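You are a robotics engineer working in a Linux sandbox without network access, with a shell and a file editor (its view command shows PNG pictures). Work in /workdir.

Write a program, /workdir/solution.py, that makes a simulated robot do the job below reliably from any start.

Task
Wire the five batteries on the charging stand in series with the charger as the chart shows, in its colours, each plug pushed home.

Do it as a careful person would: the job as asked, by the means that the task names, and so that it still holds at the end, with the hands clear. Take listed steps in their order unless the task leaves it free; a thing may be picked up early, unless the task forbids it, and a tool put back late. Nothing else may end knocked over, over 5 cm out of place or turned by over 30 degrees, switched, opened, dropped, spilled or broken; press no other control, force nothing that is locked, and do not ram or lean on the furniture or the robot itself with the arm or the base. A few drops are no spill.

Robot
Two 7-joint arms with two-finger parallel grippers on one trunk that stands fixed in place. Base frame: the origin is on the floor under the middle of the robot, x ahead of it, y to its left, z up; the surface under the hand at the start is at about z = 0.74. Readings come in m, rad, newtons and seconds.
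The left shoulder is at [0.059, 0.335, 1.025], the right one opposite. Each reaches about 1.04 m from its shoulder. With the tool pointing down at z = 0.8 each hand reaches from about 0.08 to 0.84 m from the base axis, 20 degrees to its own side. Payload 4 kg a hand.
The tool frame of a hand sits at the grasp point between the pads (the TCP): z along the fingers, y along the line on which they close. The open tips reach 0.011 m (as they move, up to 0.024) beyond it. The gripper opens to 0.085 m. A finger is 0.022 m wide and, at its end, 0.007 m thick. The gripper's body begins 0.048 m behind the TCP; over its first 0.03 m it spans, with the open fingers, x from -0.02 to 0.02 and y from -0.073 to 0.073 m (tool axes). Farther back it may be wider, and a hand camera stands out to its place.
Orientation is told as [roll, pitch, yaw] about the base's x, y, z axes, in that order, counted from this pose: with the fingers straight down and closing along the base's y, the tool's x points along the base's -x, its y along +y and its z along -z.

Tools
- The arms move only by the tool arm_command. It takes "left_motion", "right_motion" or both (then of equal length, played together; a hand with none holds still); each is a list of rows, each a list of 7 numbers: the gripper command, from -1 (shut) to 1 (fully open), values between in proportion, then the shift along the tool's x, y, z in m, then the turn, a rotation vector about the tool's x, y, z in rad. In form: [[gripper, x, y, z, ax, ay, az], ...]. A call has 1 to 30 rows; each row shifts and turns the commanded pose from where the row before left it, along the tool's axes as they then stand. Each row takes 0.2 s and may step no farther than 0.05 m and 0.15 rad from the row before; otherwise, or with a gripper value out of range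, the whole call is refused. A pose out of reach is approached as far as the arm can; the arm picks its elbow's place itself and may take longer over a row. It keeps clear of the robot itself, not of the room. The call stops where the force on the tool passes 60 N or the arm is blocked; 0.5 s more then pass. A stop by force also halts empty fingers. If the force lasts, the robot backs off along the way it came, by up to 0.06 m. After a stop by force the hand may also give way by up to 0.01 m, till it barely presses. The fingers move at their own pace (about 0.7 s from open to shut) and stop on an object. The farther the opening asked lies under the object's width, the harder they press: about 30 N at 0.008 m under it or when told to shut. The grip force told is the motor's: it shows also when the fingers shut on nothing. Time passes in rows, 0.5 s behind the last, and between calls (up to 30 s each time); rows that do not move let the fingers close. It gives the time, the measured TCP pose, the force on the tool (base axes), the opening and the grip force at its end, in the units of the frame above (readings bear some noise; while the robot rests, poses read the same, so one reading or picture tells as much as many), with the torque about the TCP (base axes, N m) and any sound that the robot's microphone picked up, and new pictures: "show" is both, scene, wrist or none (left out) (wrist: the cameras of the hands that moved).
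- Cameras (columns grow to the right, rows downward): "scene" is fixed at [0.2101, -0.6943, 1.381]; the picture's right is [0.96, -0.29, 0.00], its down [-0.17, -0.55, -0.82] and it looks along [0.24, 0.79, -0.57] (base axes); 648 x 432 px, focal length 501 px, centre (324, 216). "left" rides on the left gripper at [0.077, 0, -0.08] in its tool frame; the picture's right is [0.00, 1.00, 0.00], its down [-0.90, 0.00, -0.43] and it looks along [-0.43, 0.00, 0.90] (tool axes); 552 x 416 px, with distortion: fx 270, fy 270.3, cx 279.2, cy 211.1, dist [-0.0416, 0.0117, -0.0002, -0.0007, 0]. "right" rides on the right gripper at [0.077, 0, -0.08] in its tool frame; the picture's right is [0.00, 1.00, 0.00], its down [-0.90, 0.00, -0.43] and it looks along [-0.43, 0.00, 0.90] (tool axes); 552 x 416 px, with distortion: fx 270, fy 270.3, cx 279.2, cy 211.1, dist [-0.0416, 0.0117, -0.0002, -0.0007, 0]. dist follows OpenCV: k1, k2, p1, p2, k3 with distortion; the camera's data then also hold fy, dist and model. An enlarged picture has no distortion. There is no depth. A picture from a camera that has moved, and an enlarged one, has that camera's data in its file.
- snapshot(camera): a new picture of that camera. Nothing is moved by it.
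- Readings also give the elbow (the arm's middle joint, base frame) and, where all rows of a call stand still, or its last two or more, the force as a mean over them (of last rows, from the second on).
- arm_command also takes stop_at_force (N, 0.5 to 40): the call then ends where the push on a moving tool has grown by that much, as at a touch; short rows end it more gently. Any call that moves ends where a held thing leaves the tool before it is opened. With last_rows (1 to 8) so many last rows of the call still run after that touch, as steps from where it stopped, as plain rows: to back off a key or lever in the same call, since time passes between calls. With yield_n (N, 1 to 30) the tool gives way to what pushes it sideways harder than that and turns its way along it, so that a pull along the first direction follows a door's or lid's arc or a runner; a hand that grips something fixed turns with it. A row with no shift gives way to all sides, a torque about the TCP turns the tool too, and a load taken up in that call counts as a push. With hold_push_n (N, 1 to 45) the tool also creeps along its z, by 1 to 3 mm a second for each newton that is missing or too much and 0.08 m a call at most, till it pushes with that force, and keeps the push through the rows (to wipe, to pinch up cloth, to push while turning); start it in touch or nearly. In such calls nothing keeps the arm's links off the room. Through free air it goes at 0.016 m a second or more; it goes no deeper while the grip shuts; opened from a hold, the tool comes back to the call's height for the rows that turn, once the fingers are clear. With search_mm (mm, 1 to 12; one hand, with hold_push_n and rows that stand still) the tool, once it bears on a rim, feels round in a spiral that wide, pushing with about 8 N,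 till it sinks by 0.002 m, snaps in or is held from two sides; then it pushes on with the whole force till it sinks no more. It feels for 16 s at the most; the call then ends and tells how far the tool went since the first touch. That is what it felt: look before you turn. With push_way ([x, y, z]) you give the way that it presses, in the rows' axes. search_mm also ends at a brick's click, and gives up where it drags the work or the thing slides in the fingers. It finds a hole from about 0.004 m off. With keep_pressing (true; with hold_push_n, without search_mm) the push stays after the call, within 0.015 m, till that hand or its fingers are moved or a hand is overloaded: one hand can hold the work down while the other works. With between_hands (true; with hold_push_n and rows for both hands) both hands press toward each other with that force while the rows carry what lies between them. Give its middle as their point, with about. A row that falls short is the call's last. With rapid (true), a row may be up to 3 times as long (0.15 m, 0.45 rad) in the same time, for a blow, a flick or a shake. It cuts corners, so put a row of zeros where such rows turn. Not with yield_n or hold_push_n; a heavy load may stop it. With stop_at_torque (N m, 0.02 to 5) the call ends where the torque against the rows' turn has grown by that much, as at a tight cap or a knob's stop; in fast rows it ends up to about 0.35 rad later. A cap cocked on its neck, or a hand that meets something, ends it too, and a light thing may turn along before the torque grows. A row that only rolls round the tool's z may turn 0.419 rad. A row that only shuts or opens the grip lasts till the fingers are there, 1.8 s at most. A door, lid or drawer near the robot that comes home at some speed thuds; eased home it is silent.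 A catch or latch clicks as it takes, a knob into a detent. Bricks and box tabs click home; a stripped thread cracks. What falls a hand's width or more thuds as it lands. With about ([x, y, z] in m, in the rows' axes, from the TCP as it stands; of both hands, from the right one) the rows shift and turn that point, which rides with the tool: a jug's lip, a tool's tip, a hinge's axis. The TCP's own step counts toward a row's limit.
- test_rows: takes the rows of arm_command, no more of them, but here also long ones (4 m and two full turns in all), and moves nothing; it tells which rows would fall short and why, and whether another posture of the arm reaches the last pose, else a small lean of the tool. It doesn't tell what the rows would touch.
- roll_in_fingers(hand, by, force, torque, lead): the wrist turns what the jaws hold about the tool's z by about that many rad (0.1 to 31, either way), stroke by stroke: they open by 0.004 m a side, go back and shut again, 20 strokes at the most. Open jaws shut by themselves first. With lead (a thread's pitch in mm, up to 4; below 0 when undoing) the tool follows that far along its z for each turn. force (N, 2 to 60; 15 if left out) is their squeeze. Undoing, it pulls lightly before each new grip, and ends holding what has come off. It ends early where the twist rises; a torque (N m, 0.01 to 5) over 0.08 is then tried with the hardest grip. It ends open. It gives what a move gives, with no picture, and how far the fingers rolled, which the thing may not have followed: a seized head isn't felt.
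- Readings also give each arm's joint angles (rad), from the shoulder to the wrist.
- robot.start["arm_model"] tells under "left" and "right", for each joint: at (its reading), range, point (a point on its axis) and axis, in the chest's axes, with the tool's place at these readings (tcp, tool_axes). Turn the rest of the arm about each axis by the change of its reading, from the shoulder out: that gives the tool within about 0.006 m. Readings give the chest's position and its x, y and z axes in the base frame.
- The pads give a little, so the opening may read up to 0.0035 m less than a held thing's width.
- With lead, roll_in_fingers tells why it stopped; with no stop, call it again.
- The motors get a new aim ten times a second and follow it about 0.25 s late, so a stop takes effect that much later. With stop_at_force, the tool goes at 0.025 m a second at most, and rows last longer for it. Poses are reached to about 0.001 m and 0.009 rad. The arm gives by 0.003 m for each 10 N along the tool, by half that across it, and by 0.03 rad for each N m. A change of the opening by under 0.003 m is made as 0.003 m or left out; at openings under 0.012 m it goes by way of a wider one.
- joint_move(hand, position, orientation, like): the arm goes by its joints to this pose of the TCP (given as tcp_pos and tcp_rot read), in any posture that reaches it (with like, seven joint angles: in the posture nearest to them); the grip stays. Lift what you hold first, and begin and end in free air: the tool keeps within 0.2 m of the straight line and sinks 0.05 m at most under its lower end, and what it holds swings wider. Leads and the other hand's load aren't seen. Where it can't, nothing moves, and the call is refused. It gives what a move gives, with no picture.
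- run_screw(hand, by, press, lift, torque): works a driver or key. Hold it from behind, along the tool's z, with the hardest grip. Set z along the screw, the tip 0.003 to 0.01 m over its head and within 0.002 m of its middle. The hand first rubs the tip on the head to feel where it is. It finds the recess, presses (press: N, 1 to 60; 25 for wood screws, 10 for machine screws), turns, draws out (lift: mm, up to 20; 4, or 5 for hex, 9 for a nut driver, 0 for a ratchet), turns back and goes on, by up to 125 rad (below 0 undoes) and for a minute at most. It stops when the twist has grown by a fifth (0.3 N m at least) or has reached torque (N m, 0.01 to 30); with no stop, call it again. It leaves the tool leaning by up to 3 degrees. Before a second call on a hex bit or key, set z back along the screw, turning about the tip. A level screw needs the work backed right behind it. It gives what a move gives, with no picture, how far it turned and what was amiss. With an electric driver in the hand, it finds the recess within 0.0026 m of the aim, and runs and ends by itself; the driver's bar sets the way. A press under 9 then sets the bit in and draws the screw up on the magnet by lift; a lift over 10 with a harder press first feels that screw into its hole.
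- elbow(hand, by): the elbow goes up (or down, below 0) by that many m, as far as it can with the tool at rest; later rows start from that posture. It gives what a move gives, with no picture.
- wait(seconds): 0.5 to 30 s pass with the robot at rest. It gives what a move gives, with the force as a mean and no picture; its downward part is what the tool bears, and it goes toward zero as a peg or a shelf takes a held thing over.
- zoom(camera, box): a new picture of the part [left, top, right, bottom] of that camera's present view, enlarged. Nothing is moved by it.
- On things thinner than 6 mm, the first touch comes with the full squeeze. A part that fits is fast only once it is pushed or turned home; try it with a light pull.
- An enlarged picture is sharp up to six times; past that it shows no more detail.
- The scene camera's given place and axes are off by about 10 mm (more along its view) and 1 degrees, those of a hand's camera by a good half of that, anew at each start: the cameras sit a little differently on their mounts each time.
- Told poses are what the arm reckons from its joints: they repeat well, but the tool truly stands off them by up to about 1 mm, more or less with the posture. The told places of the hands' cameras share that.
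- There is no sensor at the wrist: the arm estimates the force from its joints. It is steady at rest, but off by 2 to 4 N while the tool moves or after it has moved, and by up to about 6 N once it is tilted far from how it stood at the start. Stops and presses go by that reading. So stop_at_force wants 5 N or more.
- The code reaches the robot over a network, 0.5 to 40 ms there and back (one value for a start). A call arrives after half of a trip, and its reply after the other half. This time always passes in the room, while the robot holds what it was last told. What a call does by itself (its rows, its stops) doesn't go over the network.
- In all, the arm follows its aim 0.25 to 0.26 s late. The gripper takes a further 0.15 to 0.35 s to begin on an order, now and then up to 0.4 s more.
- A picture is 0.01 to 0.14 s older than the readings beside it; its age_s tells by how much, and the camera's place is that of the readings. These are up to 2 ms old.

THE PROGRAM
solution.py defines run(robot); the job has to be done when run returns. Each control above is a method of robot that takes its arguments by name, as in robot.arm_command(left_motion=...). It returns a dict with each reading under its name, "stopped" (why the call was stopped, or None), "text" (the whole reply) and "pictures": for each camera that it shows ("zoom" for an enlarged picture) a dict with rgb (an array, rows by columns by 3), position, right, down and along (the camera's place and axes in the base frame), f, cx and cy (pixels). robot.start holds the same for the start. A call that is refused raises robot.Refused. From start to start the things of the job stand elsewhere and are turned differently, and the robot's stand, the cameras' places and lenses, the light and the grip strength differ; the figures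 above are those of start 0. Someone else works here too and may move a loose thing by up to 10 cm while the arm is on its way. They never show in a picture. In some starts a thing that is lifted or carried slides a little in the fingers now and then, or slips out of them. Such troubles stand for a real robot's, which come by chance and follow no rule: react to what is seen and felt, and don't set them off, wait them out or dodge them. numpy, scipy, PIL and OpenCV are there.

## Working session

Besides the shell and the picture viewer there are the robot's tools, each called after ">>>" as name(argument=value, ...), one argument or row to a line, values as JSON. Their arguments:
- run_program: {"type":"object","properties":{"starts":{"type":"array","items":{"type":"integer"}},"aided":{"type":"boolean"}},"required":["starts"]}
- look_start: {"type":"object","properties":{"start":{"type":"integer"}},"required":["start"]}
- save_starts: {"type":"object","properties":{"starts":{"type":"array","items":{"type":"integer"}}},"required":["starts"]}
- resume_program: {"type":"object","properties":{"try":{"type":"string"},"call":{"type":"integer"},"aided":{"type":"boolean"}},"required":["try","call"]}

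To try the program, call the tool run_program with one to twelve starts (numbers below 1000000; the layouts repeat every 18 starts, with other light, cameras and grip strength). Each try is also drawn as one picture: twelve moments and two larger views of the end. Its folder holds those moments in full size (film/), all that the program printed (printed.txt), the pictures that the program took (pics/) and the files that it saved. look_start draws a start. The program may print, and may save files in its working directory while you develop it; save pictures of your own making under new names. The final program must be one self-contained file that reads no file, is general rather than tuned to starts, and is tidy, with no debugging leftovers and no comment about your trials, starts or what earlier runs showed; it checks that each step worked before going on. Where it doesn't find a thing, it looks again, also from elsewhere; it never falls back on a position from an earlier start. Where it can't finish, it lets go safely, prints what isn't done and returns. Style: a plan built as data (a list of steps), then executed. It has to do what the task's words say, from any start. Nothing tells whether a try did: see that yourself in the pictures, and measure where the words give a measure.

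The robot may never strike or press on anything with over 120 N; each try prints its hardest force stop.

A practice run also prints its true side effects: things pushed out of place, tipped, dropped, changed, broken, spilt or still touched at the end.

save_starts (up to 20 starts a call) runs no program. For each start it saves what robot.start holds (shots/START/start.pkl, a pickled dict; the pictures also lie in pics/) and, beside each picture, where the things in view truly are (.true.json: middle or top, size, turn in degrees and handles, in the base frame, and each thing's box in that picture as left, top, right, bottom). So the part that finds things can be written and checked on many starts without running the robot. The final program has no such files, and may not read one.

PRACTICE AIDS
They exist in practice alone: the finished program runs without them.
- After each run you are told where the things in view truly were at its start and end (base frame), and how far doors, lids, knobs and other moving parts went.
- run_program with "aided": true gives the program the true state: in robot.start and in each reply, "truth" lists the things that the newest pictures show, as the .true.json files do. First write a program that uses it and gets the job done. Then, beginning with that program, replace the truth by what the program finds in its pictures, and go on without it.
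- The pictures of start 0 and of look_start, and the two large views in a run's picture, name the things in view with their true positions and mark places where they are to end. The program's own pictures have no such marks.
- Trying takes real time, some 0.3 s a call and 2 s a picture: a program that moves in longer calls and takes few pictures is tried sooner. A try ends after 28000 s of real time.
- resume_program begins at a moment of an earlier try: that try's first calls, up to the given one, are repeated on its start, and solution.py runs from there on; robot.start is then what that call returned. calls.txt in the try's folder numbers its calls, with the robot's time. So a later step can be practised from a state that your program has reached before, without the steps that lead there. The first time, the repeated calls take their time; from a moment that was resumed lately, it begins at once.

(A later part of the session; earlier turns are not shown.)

>>> run_program(
  starts=[19,20,21,4,5,6],
)

```text
start 19: the program ran to its end; ended at 710 s after 423 calls; force stops 0; side effects: none; picture: runs/016_start19/film.png
truly, at the start (base frame, m): red lead middle [0.421, 0.141, 0.743]; red plug middle [0.516, 0.113, 0.747], turned -118.0 degrees; red plug middle [0.497, 0.076, 0.747], turned -118.0 degrees; blue lead middle [0.397, 0.264, 0.743]; blue plug middle [0.497, 0.26, 0.747], turned -104.0 degrees; blue plug middle [0.486, 0.22, 0.747], turned -104.0 degrees; blue lead middle [0.414, 0.052, 0.743]; blue plug middle [0.508, 0.019, 0.747], turned -122.0 degrees; blue plug middle [0.486, -0.017, 0.747], turned -122.0 degrees; blue lead middle [0.41, -0.072, 0.743]; blue plug middle [0.504, -0.107, 0.747], turned -123.0 degrees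; blue plug middle [0.481, -0.142, 0.747], turned -123.0 degrees; blue lead middle [0.442, -0.358, 0.743]; blue plug middle [0.515, -0.29, 0.747], turned -59.0 degrees; blue plug middle [0.536, -0.326, 0.747], turned -59.0 degrees; black lead middle [0.344, -0.216, 0.743]
truly, at the end (base frame, m): red lead middle [0.5, 0.174, 0.784]; red plug middle [0.58, 0.22, 0.802], turned -90.0 degrees; red plug middle [0.58, 0.134, 0.802], turned -90.0 degrees; blue lead middle [0.484, 0.07, 0.788]; blue plug middle [0.58, 0.098, 0.802], turned -89.0 degrees; blue plug middle [0.58, 0.046, 0.802], turned -90.0 degrees; blue lead middle [0.486, -0.036, 0.784]; blue plug middle [0.58, 0.01, 0.802], turned -90.0 degrees; blue plug middle [0.58, -0.078, 0.802], turned -90.0 degrees; blue lead middle [0.526, -0.059, 0.803]; blue plug middle [0.58, -0.042, 0.802], turned -90.0 degrees; blue plug middle [0.58, -0.13, 0.802], turned -91.0 degrees; blue lead middle [0.486, -0.211, 0.784]; blue plug middle [0.58, -0.166, 0.802], turned -90.0 degrees; blue plug middle [0.58, -0.254, 0.802], turned -90.0 degrees; black lead middle [0.501, -0.272, 0.792]
All twelve plugs are home, wired as the chart shows.
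real 703

start 20: the program ran to its end; ended at 654 s after 399 calls; force stops 0; side effects: none; picture: runs/016_start20/film.png
truly, at the start (base frame, m): red lead middle [0.365, 0.01, 0.743]; red plug middle [0.454, 0.054, 0.747], turned -76.0 degrees; red plug middle [0.464, 0.013, 0.747], turned -76.0 degrees; blue lead middle [0.413, 0.177, 0.743]; blue plug middle [0.509, 0.149, 0.747], turned -119.0 degrees; blue plug middle [0.488, 0.112, 0.747], turned -119.0 degrees; blue lead middle [0.364, -0.08, 0.746]; blue plug middle [0.443, -0.034, 0.749], turned 130.0 degrees; blue plug middle [0.46, -0.059, 0.747], turned 96.0 degrees; blue lead middle [0.424, -0.146, 0.743]; blue plug middle [0.524, -0.149, 0.747], turned -101.0 degrees; blue plug middle [0.514, -0.188, 0.747], turned -104.0 degrees; blue lead middle [0.36, -0.404, 0.746]; blue plug middle [0.456, -0.407, 0.747], turned 95.0 degrees; blue plug middle [0.449, -0.435, 0.749], turned 61.0 degrees; black lead middle [0.417, -0.294, 0.743]
truly, at the end (base frame, m): red lead middle [0.499, 0.124, 0.782]; red plug middle [0.58, 0.17, 0.802], turned -90.0 degrees; red plug middle [0.58, 0.084, 0.802], turned -90.0 degrees; blue lead middle [0.484, 0.021, 0.788]; blue plug middle [0.58, 0.048, 0.802], turned -91.0 degrees; blue plug middle [0.58, -0.004, 0.802], turned -90.0 degrees; blue lead middle [0.492, -0.089, 0.793]; blue plug middle [0.58, -0.04, 0.802], turned 90.0 degrees; blue plug middle [0.58, -0.128, 0.802], turned 90.0 degrees; blue lead middle [0.486, -0.131, 0.784]; blue plug middle [0.58, -0.092, 0.802], turned -90.0 degrees; blue plug middle [0.58, -0.18, 0.802], turned -91.0 degrees; blue lead middle [0.507, -0.248, 0.784]; blue plug middle [0.58, -0.304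, 0.802], turned 90.0 degrees; blue plug middle [0.58, -0.216, 0.802], turned 90.0 degrees; black lead middle [0.486, -0.326, 0.793]
All twelve plugs are home, wired as the chart shows.
real 638

start 21: the program ran to its end; ended at 564 s after 359 calls; force stops 0; side effects: none; picture: runs/016_start21/film.png
truly, at the start (base frame, m): red lead middle [0.416, 0.242, 0.743]; red plug middle [0.515, 0.246, 0.747], turned -99.0 degrees; red plug middle [0.508, 0.205, 0.747], turned -99.0 degrees; blue lead middle [0.328, 0.262, 0.744]; blue plug middle [0.428, 0.286, 0.747], turned -86.0 degrees; blue plug middle [0.423, 0.247, 0.747], turned -85.0 degrees; blue lead middle [0.408, 0.057, 0.743]; blue plug middle [0.501, 0.091, 0.747], turned -82.0 degrees; blue plug middle [0.507, 0.05, 0.747], turned -82.0 degrees; blue lead middle [0.433, -0.03, 0.743]; blue plug middle [0.531, -0.009, 0.747], turned -90.0 degrees; blue plug middle [0.531, -0.051, 0.747], turned -90.0 degrees; blue lead middle [0.417, -0.234, 0.743]; blue plug middle [0.504, -0.184, 0.747], turned -73.0 degrees; blue plug middle [0.516, -0.225, 0.747], turned -73.0 degrees; black lead middle [0.356, -0.118, 0.743]
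truly, at the end (base frame, m): red lead middle [0.499, 0.274, 0.784]; red plug middle [0.58, 0.234, 0.802], turned -90.0 degrees; blue lead middle [0.484, 0.171, 0.786]; blue plug middle [0.58, 0.198, 0.802], turned -91.0 degrees; blue plug middle [0.58, 0.146, 0.802], turned -90.0 degrees; blue lead middle [0.485, 0.067, 0.786]; blue plug middle [0.58, 0.11, 0.802], turned -90.0 degrees; blue plug middle [0.58, 0.022, 0.802], turned -90.0 degrees; blue lead middle [0.485, 0.015, 0.786]; blue plug middle [0.58, 0.058, 0.802], turned -90.0 degrees; blue plug middle [0.58, -0.03, 0.802], turned -90.0 degrees; blue lead middle [0.486, -0.109, 0.784]; blue plug middle [0.58, -0.066, 0.802], turned -90.0 degrees; blue plug middle [0.58, -0.154, 0.802], turned -90.0 degrees; black lead middle [0.488, -0.188, 0.788]; black plug middle [0.58, -0.118, 0.802], turned -89.0 degrees
All twelve plugs are home, wired as the chart shows.
real 592

start 4: the program ran to its end; ended at 741 s after 439 calls; force stops 0; side effects: none; picture: runs/016_start4/film.png
truly, at the start (base frame, m): red lead middle [0.292, 0.191, 0.743]; red plug middle [0.391, 0.2, 0.747], turned -97.0 degrees; red plug middle [0.386, 0.158, 0.747], turned -97.0 degrees; blue lead middle [0.377, 0.384, 0.743]; blue plug middle [0.476, 0.397, 0.747], turned -95.0 degrees; blue plug middle [0.472, 0.355, 0.747], turned -95.0 degrees; blue lead middle [0.38, 0.14, 0.744]; blue plug middle [0.464, 0.183, 0.747], turned -67.0 degrees; blue plug middle [0.48, 0.145, 0.747], turned -67.0 degrees; blue lead middle [0.386, 0.052, 0.743]; blue plug middle [0.483, 0.077, 0.747], turned -88.0 degrees; blue plug middle [0.484, 0.035, 0.747], turned -88.0 degrees; blue lead middle [0.313, -0.211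, 0.745]; blue plug middle [0.413, -0.2, 0.747], turned -95.0 degrees; blue plug middle [0.408, -0.243, 0.747], turned -97.0 degrees; black lead middle [0.37, -0.178, 0.743]
truly, at the end (base frame, m): red lead middle [0.449, 0.275, 0.78]; red plug middle [0.53, 0.32, 0.802], turned -90.0 degrees; red plug middle [0.53, 0.234, 0.802], turned -90.0 degrees; blue lead middle [0.434, 0.171, 0.787]; blue plug middle [0.53, 0.198, 0.802], turned -90.0 degrees; blue plug middle [0.53, 0.146, 0.802], turned -90.0 degrees; blue lead middle [0.437, 0.075, 0.785]; blue plug middle [0.53, 0.11, 0.802], turned -90.0 degrees; blue plug middle [0.53, 0.022, 0.802], turned -90.0 degrees; blue lead middle [0.435, 0.016, 0.79]; blue plug middle [0.53, 0.058, 0.802], turned -90.0 degrees; blue plug middle [0.53, -0.03, 0.802], turned -90.0 degrees; blue lead middle [0.456, -0.101, 0.779]; blue plug middle [0.53, -0.066, 0.802], turned -90.0 degrees; blue plug middle [0.529, -0.154, 0.802], turned -90.0 degrees; black lead middle [0.437, -0.181, 0.786]
The blue plug for minus of battery 4: something is in the way of the fingers. Looking again.
All twelve plugs are home, wired as the chart shows.
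real 737

start 5: the program ran to its end; ended at 658 s after 395 calls; force stops 0; side effects: none; picture: runs/016_start5/film.png
truly, at the start (base frame, m): red lead middle [0.467, -0.011, 0.743]; red plug middle [0.55, 0.044, 0.747], turned -69.0 degrees; red plug middle [0.566, 0.005, 0.747], turned -69.0 degrees; blue lead middle [0.402, 0.113, 0.743]; blue plug middle [0.498, 0.141, 0.747], turned -86.0 degrees; blue plug middle [0.501, 0.1, 0.747], turned -86.0 degrees; blue lead middle [0.475, -0.076, 0.743]; blue plug middle [0.569, -0.043, 0.747], turned -83.0 degrees; blue plug middle [0.574, -0.085, 0.747], turned -83.0 degrees; blue lead middle [0.467, -0.147, 0.743]; blue plug middle [0.567, -0.152, 0.747], turned -105.0 degrees; blue plug middle [0.556, -0.192, 0.747], turned -105.0 degrees; blue lead middle [0.47, -0.477, 0.743]; blue plug middle [0.543, -0.409, 0.747], turned -60.0 degrees; blue plug middle [0.564, -0.446, 0.747], turned -60.0 degrees; black lead middle [0.442, -0.252, 0.743]
truly, at the end (base frame, m): red lead middle [0.549, 0.124, 0.781]; red plug middle [0.63, 0.084, 0.802], turned -90.0 degrees; blue lead middle [0.534, 0.021, 0.787]; blue plug middle [0.63, 0.048, 0.802], turned -90.0 degrees; blue plug middle [0.63, -0.004, 0.802], turned -90.0 degrees; blue lead middle [0.536, -0.085, 0.782]; blue plug middle [0.63, -0.04, 0.802], turned -90.0 degrees; blue plug middle [0.63, -0.128, 0.802], turned -90.0 degrees; blue lead middle [0.535, -0.135, 0.786]; blue plug middle [0.63, -0.092, 0.802], turned -90.0 degrees; blue plug middle [0.63, -0.18, 0.802], turned -89.0 degrees; blue lead middle [0.536, -0.26, 0.783]; blue plug middle [0.63, -0.216, 0.802], turned -90.0 degrees; blue plug middle [0.63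, -0.304, 0.802], turned -90.0 degrees; black lead middle [0.551, -0.323, 0.795]; black plug middle [0.63, -0.268, 0.802], turned -90.0 degrees
All twelve plugs are home, wired as the chart shows.
real 663

start 6: the program ran to its end; ended at 586 s after 370 calls; force stops 0; side effects: none; picture: runs/016_start6/film.png
truly, at the start (base frame, m): red lead middle [0.44, 0.098, 0.743]; red plug middle [0.538, 0.126, 0.747], turned -82.0 degrees; red plug middle [0.535, 0.088, 0.747], turned -83.0 degrees; blue lead middle [0.477, 0.305, 0.743]; blue plug middle [0.577, 0.297, 0.747], turned -107.0 degrees; blue plug middle [0.565, 0.257, 0.747], turned -107.0 degrees; blue lead middle [0.406, -0.004, 0.747]; blue plug middle [0.5, 0.006, 0.747], turned 102.0 degrees; blue plug middle [0.496, -0.039, 0.748], turned 62.0 degrees; blue lead middle [0.435, -0.177, 0.745]; blue plug middle [0.514, -0.118, 0.747], turned -65.0 degrees; blue plug middle [0.531, -0.151, 0.747], turned -66.0 degrees; blue lead middle [0.47, -0.296, 0.743]; blue plug middle [0.569, -0.278, 0.747], turned -92.0 degrees; blue plug middle [0.567, -0.32, 0.747], turned -92.0 degrees; black lead middle [0.454, -0.222, 0.743]
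truly, at the end (base frame, m): red lead middle [0.548, 0.175, 0.782]; red plug middle [0.63, 0.22, 0.802], turned -90.0 degrees; red plug middle [0.63, 0.134, 0.802], turned -90.0 degrees; blue lead middle [0.534, 0.071, 0.787]; blue plug middle [0.63, 0.098, 0.802], turned -90.0 degrees; blue plug middle [0.63, 0.046, 0.802], turned -90.0 degrees; blue lead middle [0.536, -0.035, 0.79]; blue plug middle [0.63, -0.078, 0.802], turned 90.0 degrees; blue plug middle [0.63, 0.01, 0.802], turned 90.0 degrees; blue lead middle [0.535, -0.085, 0.79]; blue plug middle [0.63, -0.042, 0.802], turned -90.0 degrees; blue plug middle [0.63, -0.13, 0.802], turned -90.0 degrees; blue lead middle [0.536, -0.211, 0.783]; blue plug middle [0.63, -0.166, 0.802], turned -90.0 degrees; blue plug middle [0.63, -0.254, 0.802], turned -90.0 degrees; black lead middle [0.551, -0.273, 0.795]
All twelve plugs are home, wired as the chart shows.
real 571
```

```bash
cd /workdir && for k in 19 20 21 4 5 6; do echo == $k; grep -v "  mv\|scene\|again\|held\| gap .* 0.0$\|snap True" runs/016_start$k/log.txt | cut -c1-190 | grep -v "MOVE.*cov None.*dir 1 cost [01]\." ; done
```

```text
== 19
[  31s c26 v12] stand [ 0.59   -0.0603  0.8016] -0.0013
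[  49s c39 v18] plan [('blue', (4, 6), 0.08), ('blue', (5, 7), -0.05), ('blue', (2, 3), 0.31), ('blue', (8, 10), -0.26), ('black', (9, 11), -0.16), ('red', (0, 1), 0.17)]
[  99s c67 v26] MOVE 0.2s blu(0.531,0.025,0.747 y41 p0 s0.78) -> 4 left cov None tilt 0.30 back 0.017 w 0.024 sh 0.0000 rev 0 dir 1 cost -0.02
[ 166s c110 v36] TUG 1.3s blu(0.568,-0.096,0.747 y-1 p0 s0.70) -> 5 left cov None pinch [ 0.5044 -0.0958  0.7648] pull [-0.1201 -0.0497  0.    ] yaw 0.03 cost 1.13
[ 193s c123 v39] TUG 2.3s blu(0.513,-0.045,0.747 y12 p0 s0.71) -> 5 right cov 0.045 pinch [ 0.4227 -0.0799  0.7648] pull [-0.0383 -0.0924  0.    ] yaw 1.80 cost 1.58
[ 228s c137 v42] TUG 1.4s blu(0.523,-0.091,0.746 y-16 p0 s0.67) -> 5 right cov 0.0 pinch [ 0.4267 -0.0794  0.7648] pull [-0.0495 -0.0495  0.    ] yaw 2.32 cost 1.15
[ 295s c172 v50] MOVE 0.5s blu(0.495,0.217,0.747 y-14 p0 s0.81) -> 3 left cov None tilt 0.30 back 0.017 w 0.024 sh 0.0000 rev 0 dir 1 cost -0.03
[ 328s c193 v55] MOVE 0.2s blu(0.493,0.218,0.747 y63 p0 s0.77) -> 2 left cov None tilt 0.30 back 0.017 w 0.024 sh 0.0000 rev 0 dir 1 cost -0.05
[ 401s c238 v65] MOVE 0.1s blu(0.532,-0.301,0.747 y-48 p0 s0.73) -> 10 right cov None tilt 0.30 back 0.017 w 0.024 sh 0.0000 rev 0 dir 1 cost -0.06
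[ 431s c260 v70] TUG 1.4s bla(0.451,-0.237,0.746 y0 p0 s0.63) -> 11 right cov 0.0 pinch [ 0.3687 -0.2383  0.7648] pull [-0.   -0.13  0.  ] yaw -0.02 cost 0.72
[ 533s c319 v83] TUG 1.9s red(0.525,0.108,0.747 y-27 p0 s0.76) -> 0 left cov 0.0 pinch [0.4361 0.1577 0.7648] pull [-0.0707  0.0707  0.    ] yaw -0.46 cost 0.69
[ 558s c332 v86] MOVE 0.3s red(0.454,0.178,0.746 y-29 p0 s0.83) -> 0 left cov None tilt 0.30 back 0.017 w 0.024 sh 0.0000 rev 0 dir 1 cost -0.08
[ 587s c354 v91] TUG 1.5s red(0.450,0.095,0.747 y-78 p0 s0.75) -> 1 left cov 0.0 pinch [0.4328 0.1857 0.7648] pull [0.   0.07 0.  ] yaw 1.82 cost 1.07
[ 614s c367 v94] TUG 0.9s red(0.446,0.092,0.747 y-84 p0 s0.74) -> 1 left cov 0.0 pinch [0.4361 0.183  0.7648] pull [-0.0383  0.0924  0.    ] yaw 1.79 cost 1.09
[ 640s c380 v97] MOVE 0.1s red(0.396,0.155,0.747 y-100 p0 s0.81) -> 1 left cov None tilt 0.30 back 0.017 w 0.024 sh 0.0000 rev 0 dir 1 cost -0.06
[ 710s c423 v111] PRINT All twelve plugs are home, wired as the chart shows.
[ 710s c423 v111] real 703
== 20
[  30s c24 v11] stand [ 0.5896 -0.1107  0.8006] -0.0044
[  49s c37 v17] plan [('blue', (4, 6), 0.05), ('blue', (5, 7), -0.05), ('blue', (2, 3), 0.25), ('blue', (8, 10), -0.31), ('black', (9, 11), -0.17), ('red', (0, 1), 0.14)]
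[ 101s c68 v25] MOVE 0.1s blu(0.464,-0.031,0.746 y97 p0 s0.85) -> 4 left cov None tilt 0.30 back 0.017 w 0.024 sh 0.0000 rev 0 dir 1 cost -0.02
[ 197s c122 v37] SEARCH time: 197.3 / left_tcp_pos: [0.4416, 0.5391, 1.0586] / left_tcp_rot: [0.0, -0.002, 1.197] / left_ft_force: [-0.5, 1.4, -1.6] / left_mean force: [-0.45, 1.83, -1.38] /
[ 213s c135 v40] MOVE 0.4s blu(0.497,0.107,0.746 y-28 p0 s0.89) -> 3 left cov None tilt 0.30 back 0.017 w 0.024 sh 0.0000 rev 0 dir 1 cost -0.03
[ 245s c157 v45] MOVE 0.1s blu(0.519,0.138,0.746 y43 p0 s0.86) -> 2 left cov None tilt 0.30 back 0.017 w 0.024 sh 0.0000 rev 0 dir 1 cost -0.05
[ 310s c204 v55] MOVE 0.2s blu(0.472,-0.403,0.746 y-93 p0 s0.86) -> 8 right cov None tilt 0.30 back 0.017 w 0.024 sh 0.0000 rev 0 dir 1 cost -0.03
[ 344s c225 v60] TUG 1.4s bla(0.522,-0.299,0.745 y10 p0 s0.86) -> 11 right cov 0.0 pinch [ 0.4426 -0.3149  0.7638] pull [-0.0707 -0.0707  0.    ] yaw -0.14 cost 0.56
[ 401s c259 v68] MOVE 0.1s bla(0.474,-0.395,0.746 y-69 p0 s0.86) -> 11 right cov None tilt 0.30 back 0.017 w 0.024 sh 0.0000 rev 0 dir 1 cost -0.08
[ 426s c270 v70] SEARCH time: 425.6 / left_tcp_pos: [0.4403, 0.5402, 1.0602] / left_tcp_rot: [-0.002, -0.002, 1.198] / left_ft_force: [0.0, 0.5, -0.6] / left_mean force: [-0.04, 0.99, -1.29]
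[ 445s c289 v73] TUG 3.1s red(0.466,0.053,0.746 y11 p-4 s0.77) -> 0 left cov 0.0 pinch [0.3761 0.0335 0.7638] pull [0.   0.17 0.  ] yaw 0.24 cost 0.84
[ 477s c303 v76] MOVE 1.4s red(0.467,0.221,0.746 y14 p0 s0.88) -> 0 left cov None tilt 0.30 back 0.017 w 0.024 sh 0.0000 rev 0 dir 1 cost -0.08
[ 511s c326 v81] TUG 1.4s red(0.434,0.045,0.747 y-85 p0 s0.86) -> 1 left cov 0.0 pinch [0.4252 0.1561 0.7638] pull [0.   0.07 0.  ] yaw 4.77 cost 1.02
[ 548s c341 v84] TUG 1.0s red(0.431,0.050,0.746 y-88 p0 s0.86) -> 1 left cov 0.0 pinch [0.4314 0.1032 0.7638] pull [-0.0268  0.0647  0.    ] yaw 4.72 cost 0.84
[ 584s c356 v87] MOVE 0.1s red(0.392,0.089,0.746 y-107 p0 s0.88) -> 1 left cov None tilt 0.30 back 0.017 w 0.024 sh 0.0000 rev 0 dir 1 cost -0.06
[ 654s c399 v101] PRINT All twelve plugs are home, wired as the chart shows.
[ 654s c399 v101] real 638
== 21
[  31s c24 v11] stand [0.5903 0.0401 0.8012] 0.0012
[  49s c37 v17] plan [('blue', (4, 6), 0.03), ('blue', (5, 7), -0.07), ('blue', (2, 3), 0.22), ('blue', (8, 10), -0.25), ('black', (9, 11), -0.14), ('red', (0, 1), 0.19)]
[  67s c43 v20] MOVE 0.8s blu(0.511,0.093,0.746 y8 p0 s0.86) -> 4 left cov None tilt 0.30 back 0.017 w 0.024 sh 0.0000 rev 0 dir 1 cost -0.02
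[ 220s c140 v42] SEARCH time: 219.9 / left_tcp_pos: [0.564, 0.1453, 0.822] / left_tcp_rot: [0.016, -0.25, 0.005] / left_ft_force: [-1.2, 1.0, -2.4] / left_mean force: [-8.35, 1.29, -0.03] / 
[ 230s c152 v45] MOVE 0.1s blu(0.440,0.299,0.746 y80 p-3 s0.83) -> 2 left cov None tilt 0.23 back 0.017 w 0.024 sh 0.0000 rev 0 dir 1 cost -0.05
[ 259s c163 v47] SEARCH time: 258.6 / left_tcp_pos: [0.5627, 0.1981, 0.8226] / left_tcp_rot: [0.007, -0.274, -0.002] / left_ft_force: [-1.9, 0.6, -1.7] / left_mean force: [-9.5, -1.3, -2.53]
[ 273s c176 v50] MOVE 0.4s blu(0.513,-0.181,0.747 y17 p0 s0.78) -> 8 right cov None tilt 0.30 back 0.017 w 0.024 sh 0.0000 rev 0 dir 1 cost -0.03
[ 304s c198 v55] MOVE 0.1s blu(0.522,-0.208,0.746 y-45 p0 s0.76) -> 10 right cov None tilt 0.30 back 0.017 w 0.024 sh 0.0000 rev 0 dir 1 cost -0.06
[ 366s c243 v65] TUG 1.8s bla(0.571,-0.105,0.746 y31 p0 s0.86) -> 11 left cov 0.055 pinch [ 0.4657 -0.1524  0.7692] pull [-0.0383 -0.0924  0.    ] yaw 0.22 cost 6.21
[ 401s c258 v68] MOVE 0.2s bla(0.401,-0.269,0.746 y-87 p0 s0.80) -> 11 right cov None tilt 0.30 back 0.017 w 0.024 sh 0.0000 rev 0 dir 1 cost -0.08
[ 436s c281 v73] MOVE 1.2s red(0.525,0.245,0.746 y-9 p0 s0.88) -> 0 left cov None tilt 0.30 back 0.017 w 0.024 sh 0.0000 rev 0 dir 1 cost -0.08
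[ 466s c302 v78] TUG 0.7s red(0.518,0.199,0.746 y-48 p0 s0.79) -> 1 left cov 0.0 pinch [0.4726 0.2547 0.7644] pull [-0.0707  0.0707  0.    ] yaw 2.26 cost 0.81
[ 495s c315 v81] MOVE 0.1s red(0.398,0.243,0.747 y-99 p0 s0.84) -> 1 left cov None tilt 0.30 back 0.017 w 0.024 sh 0.0000 rev 0 dir 1 cost -0.06
[ 564s c359 v95] PRINT All twelve plugs are home, wired as the chart shows.
[ 564s c359 v95] real 592
== 4
[   6s c2 v0]   ODD l err [ 1.8 13.3  1.9] F [-0.7 -0.5 -1.3] op 0.0852 gf 0.1   [3.058, -0.648, 1.644, 1.836, 1.063, 1.342, 1.452]
[   6s c4 v1]   ODD l err [-13.8  -0.2  60.5] F [ 1.5 -1.5 -1.1] op 0.0852 gf 0.1   [3.054, -0.646, 1.648, 1.852, 1.08, 1.325, 1.436]
[  17s c15 v6] JOINTMOVE left [1.799, -0.801, 1.473, 1.478, 0.801, 1.705, 1.71]
[  35s c25 v11] stand [0.5407 0.0403 0.802 ] 0.005
[  53s c38 v17] plan [('blue', (4, 6), 0.12), ('blue', (5, 7), 0.02), ('blue', (2, 3), 0.34), ('blue', (8, 10), -0.26), ('black', (9, 11), -0.19), ('red', (0, 1), 0.14)]
[ 103s c65 v25] MOVE 0.2s blu(0.468,0.184,0.748 y60 p0 s0.82) -> 4 left cov None tilt 0.30 back 0.017 w 0.024 sh 0.0000 rev 0 dir 1 cost -0.02
[ 137s c87 v30] TUG 1.6s blu(0.495,0.037,0.747 y2 p0 s0.71) -> 7 left cov 0.025 pinch [0.3633 0.0294 0.7652] pull [-0.0919 -0.0919  0.    ] yaw 0.15 cost 0.87
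[ 198s c123 v38] TUG 2.4s blu(0.430,0.094,0.747 y67 p-3 s0.80) -> 5 left cov 0.02 pinch [0.4002 0.0192 0.7652] pull [-0.0497 -0.1201  0.    ] yaw 1.18 cost 1.14
[ 229s c136 v41] MOVE 0.1s blu(0.343,0.012,0.746 y98 p0 s0.82) -> 5 left cov None tilt 0.30 back 0.017 w 0.024 sh 0.0000 rev 0 dir 1 cost -0.01
[ 262s c157 v46] MOVE 0.2s blu(0.482,0.355,0.747 y-3 p0 s0.86) -> 3 left cov None tilt 0.30 back 0.017 w 0.024 sh 0.0000 rev 0 dir 1 cost -0.03
[ 292s c178 v51] MOVE 0.3s blu(0.442,0.310,0.748 y60 p0 s0.85) -> 2 left cov None tilt 0.30 back 0.017 w 0.024 sh 0.0000 rev 0 dir 1 cost -0.05
[ 371s c225 v61] TUG 1.8s blu(0.503,-0.207,0.747 y-41 p-5 s0.72) -> 8 right cov None pinch [ 0.4135 -0.1261  0.7818] pull [-0.0707 -0.0707  0.    ] yaw 0.67 cost 2.03
[ 388s c230 v61]   ODD r err [13.9 12.4  0.8] F [5.1 0.6 0.9] op 0.0028 gf 40.4 stopped in row 23 (right hand): the force on the tool changed by as mu  [0.103, 0.571, -0.466, 2.227, 0.593, 0
[ 392s c232 v61]   ODD r err [ 1.3  0.8 -3.3] F [14.1  3.  -4.2] op 0.0216 gf 0.1   [-0.063, 0.433, -0.661, 2.143, 0.414, 0.67, 1.607]
[ 394s c233 v61]   ODD r err [-7.2 -2.5  1. ] F [0.6 0.6 2. ] op 0.0852 gf 0.1   [-0.471, 0.635, -1.025, 1.529, 0.384, 1.491, 2.391]
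[ 403s c240 v64] MOVE 1.6s blu(0.487,-0.099,0.748 y19 p0 s0.70) -> 8 right cov None tilt 0.30 back 0.017 w 0.021 sh -0.0015 rev 0 dir 1 cost 3.89
[ 415s c244 v65]   ODD r err [-3.6 -0.9 11.2] F [-1.2 -1.2  2.9] op 0.0212 gf 0.1 stopped in row 5 (right hand): the force on the tool changed by as muc  [0.103, 0.728, -0.599, 2.108, 1.412,
[ 416s c245 v65]   ODD r err [-2.8 -1.4 11.1] F [ 0.3 -1.2  3.4] op 0.0212 gf 0.1 stopped in row 3 (right hand): the force on the tool changed by as muc  [0.101, 0.73, -0.602, 2.105, 1.4, 0.
[ 424s c253 v68] TUG 2.1s blu(0.487,-0.099,0.748 y20 p0 s0.70) -> 8 right cov None pinch [ 0.3995 -0.1265  0.7652] pull [-0.0647  0.0268  0.    ] yaw -0.31 cost 2.73
[ 454s c266 v71] MOVE 0.2s blu(0.328,-0.128,0.747 y109 p0 s0.73) -> 8 right cov None tilt 0.30 back 0.017 w 0.024 sh 0.0000 rev 0 dir 1 cost -0.03
[ 495s c289 v76] MOVE 1.0s bla(0.393,-0.060,0.747 y36 p0 s0.77) -> 9 right cov None tilt 0.30 back 0.017 w 0.024 sh 0.0000 rev 0 dir 1 cost -0.05
[ 524s c311 v81] TUG 1.6s bla(0.512,-0.196,0.747 y-27 p0 s0.82) -> 11 right cov None pinch [ 0.4237 -0.1435  0.7652] pull [-0.0707 -0.0707  0.    ] yaw 0.55 cost 0.85
[ 549s c324 v84] MOVE 1.5s bla(0.330,-0.212,0.747 y-101 p0 s0.79) -> 11 right cov 0.225 tilt 0.30 back 0.017 w 0.024 sh 0.0000 rev 0 dir 1 cost -0.08
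[ 586s c346 v89] TUG 1.4s red(0.410,0.193,0.747 y-6 p0 s0.76) -> 0 left cov 0.0 pinch [0.3399 0.2018 0.7652] pull [0.0497 0.1201 0.    ] yaw -0.17 cost 0.83
[ 640s c382 v97] TUG 1.4s red(0.381,0.166,0.747 y-87 p0 s0.68) -> 1 left cov 0.0 pinch [0.3784 0.2472 0.7652] pull [0.   0.13 0.  ] yaw 1.69 cost 1.22
[ 670s c395 v100] MOVE 0.1s red(0.348,0.227,0.747 y-103 p0 s0.88) -> 1 left cov None tilt 0.30 back 0.017 w 0.024 sh 0.0000 rev 0 dir 1 cost -0.06
[ 741s c439 v114] PRINT All twelve plugs are home, wired as the chart shows.
[ 741s c439 v114] real 737
== 5
[  30s c24 v11] stand [ 0.6398 -0.1107  0.8021] -0.0052
[  48s c37 v17] plan [('blue', (4, 6), 0.04), ('blue', (5, 7), -0.06), ('blue', (2, 3), 0.23), ('blue', (8, 10), -0.33), ('black', (9, 11), -0.15), ('red', (0, 1), 0.12)]
[ 115s c69 v27] MOVE 0.2s blu(0.587,-0.029,0.748 y39 p0 s0.80) -> 4 left cov None tilt 0.30 back 0.017 w 0.024 sh 0.0000 rev 0 dir 1 cost -0.02
[ 179s c114 v37] MOVE 1.8s blu(0.568,-0.206,0.748 y-51 p0 s0.80) -> 7 right cov 0.11 tilt 0.30 back 0.017 w 0.024 sh 0.0000 rev 0 dir 1 cost -0.01
[ 222s c137 v42] MOVE 0.3s blu(0.512,0.100,0.748 y4 p0 s0.85) -> 3 left cov None tilt 0.30 back 0.017 w 0.024 sh 0.0000 rev 0 dir 1 cost -0.03
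[ 253s c160 v47] MOVE 0.2s blu(0.514,0.147,0.747 y73 p0 s0.82) -> 2 left cov None tilt 0.30 back 0.017 w 0.024 sh 0.0000 rev 0 dir 1 cost -0.05
[ 328s c205 v57] MOVE 0.2s blu(0.545,-0.367,0.748 y-59 p0 s0.72) -> 10 right cov None tilt 0.30 back 0.017 w 0.024 sh 0.0000 rev 0 dir 1 cost -0.06
[ 352s c216 v59] SEARCH time: 352.0 / left_tcp_pos: [0.4404, 0.5388, 1.058] / left_tcp_rot: [-0.005, 0.003, 1.199] / left_ft_force: [-1.1, 0.4, 0.0] / left_mean force: [-1.7, 0.33, 0.54] / l
[ 364s c229 v62] TUG 1.4s bla(0.546,-0.285,0.747 y-8 p0 s0.60) -> 11 right cov 0.03 pinch [ 0.4437 -0.274   0.7653] pull [-0.   -0.17  0.  ] yaw 0.14 cost 0.79
[ 394s c243 v65] MOVE 0.6s bla(0.545,-0.445,0.747 y-3 p0 s0.68) -> 11 right cov None tilt 0.30 back 0.017 w 0.024 sh 0.0000 rev 0 dir 1 cost -0.08
[ 424s c264 v70] TUG 1.1s bla(0.511,-0.262,0.747 y73 p0 s0.69) -> 9 right cov 0.0 pinch [ 0.4919 -0.332   0.7653] pull [-0.0383 -0.0924  0.    ] yaw 1.87 cost 1.20
[ 452s c277 v73] MOVE 0.2s bla(0.416,-0.328,0.747 y117 p0 s0.81) -> 9 right cov None tilt 0.30 back 0.017 w 0.024 sh 0.0000 rev 0 dir 1 cost -0.05
[ 498s c302 v78] TUG 2.6s red(0.560,0.047,0.747 y21 p0 s0.76) -> 0 left cov 0.055 pinch [0.4548 0.0069 0.7653] pull [-0.0651  0.1571  0.    ] yaw 0.42 cost 0.86
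[ 527s c316 v81] MOVE 1.2s red(0.502,0.184,0.747 y15 p0 s0.87) -> 0 left cov None tilt 0.30 back 0.017 w 0.024 sh 0.0000 rev 0 dir 1 cost -0.08
[ 558s c338 v86] TUG 0.9s red(0.503,0.041,0.748 y-76 p0 s0.74) -> 1 left cov 0.0 pinch [0.4927 0.0931 0.7653] pull [-0.0268  0.0647  0.    ] yaw 1.69 cost 1.13
[ 584s c351 v89] MOVE 0.2s red(0.460,0.063,0.747 y-99 p0 s0.81) -> 1 left cov None tilt 0.30 back 0.017 w 0.024 sh 0.0000 rev 0 dir 1 cost -0.06
[ 658s c395 v103] PRINT All twelve plugs are home, wired as the chart shows.
[ 658s c395 v103] real 663
== 6
[  31s c24 v11] stand [ 0.64   -0.06    0.8013] -0.0006
[  49s c37 v17] plan [('blue', (4, 6), 0.05), ('blue', (5, 7), -0.09), ('blue', (2, 3), 0.34), ('blue', (8, 10), -0.24), ('black', (9, 11), -0.16), ('red', (0, 1), 0.16)]
[ 136s c88 v30] MOVE 0.4s blu(0.523,-0.114,0.746 y25 p0 s0.80) -> 5 left cov None tilt 0.30 back 0.017 w 0.024 sh 0.0000 rev 0 dir 1 cost -0.01
[ 167s c110 v35] MOVE 1.8s blu(0.563,-0.161,0.747 y-52 p0 s0.79) -> 7 right cov 0.105 tilt 0.30 back 0.017 w 0.024 sh 0.0000 rev 0 dir 1 cost -0.01
[ 207s c133 v40] MOVE 0.2s blu(0.575,0.254,0.746 y-15 p0 s0.78) -> 3 left cov None tilt 0.30 back 0.017 w 0.024 sh 0.0000 rev 0 dir 1 cost -0.03
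[ 238s c155 v45] MOVE 0.1s blu(0.542,0.205,0.747 y60 p0 s0.79) -> 2 left cov None tilt 0.30 back 0.017 w 0.024 sh 0.0000 rev 0 dir 1 cost -0.05
[ 270s c177 v50] MOVE 0.4s blu(0.577,-0.278,0.747 y-1 p0 s0.76) -> 8 right cov None tilt 0.30 back 0.017 w 0.024 sh 0.0000 rev 0 dir 1 cost -0.03
[ 299s c198 v55] MOVE 0.2s blu(0.575,-0.320,0.746 y-48 p0 s0.75) -> 10 right cov None tilt 0.30 back 0.017 w 0.024 sh 0.0000 rev 0 dir 1 cost -0.06
[ 331s c219 v60] TUG 1.7s bla(0.561,-0.243,0.746 y0 p0 s0.66) -> 11 right cov 0.02 pinch [ 0.4481 -0.2424  0.7645] pull [-0.0497 -0.1201  0.    ] yaw -0.01 cost 0.72
[ 358s c232 v63] MOVE 0.8s bla(0.508,-0.337,0.746 y9 p0 s0.71) -> 11 right cov None tilt 0.30 back 0.017 w 0.024 sh 0.0000 rev 0 dir 1 cost -0.08
[ 388s c253 v68] TUG 0.7s bla(0.498,-0.214,0.746 y79 p0 s0.70) -> 9 right cov 0.0 pinch [ 0.4832 -0.2959  0.7645] pull [-0.0383 -0.0924  0.    ] yaw 1.75 cost 1.24
[ 414s c266 v71] MOVE 0.1s bla(0.418,-0.299,0.746 y118 p0 s0.82) -> 9 right cov None tilt 0.30 back 0.017 w 0.024 sh 0.0000 rev 0 dir 1 cost -0.05
[ 487s c312 v81] TUG 0.9s red(0.552,0.083,0.746 y-57 p0 s0.67) -> 1 left cov 0.0 pinch [0.5201 0.137  0.7645] pull [-0.0707  0.0707  0.    ] yaw 2.10 cost 0.90
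[ 515s c325 v84] MOVE 0.1s red(0.438,0.143,0.747 y-106 p0 s0.82) -> 1 left cov None tilt 0.30 back 0.017 w 0.024 sh 0.0000 rev 0 dir 1 cost -0.06
[ 586s c370 v98] PRINT All twelve plugs are home, wired as the chart shows.
[ 586s c370 v98] real 571
```

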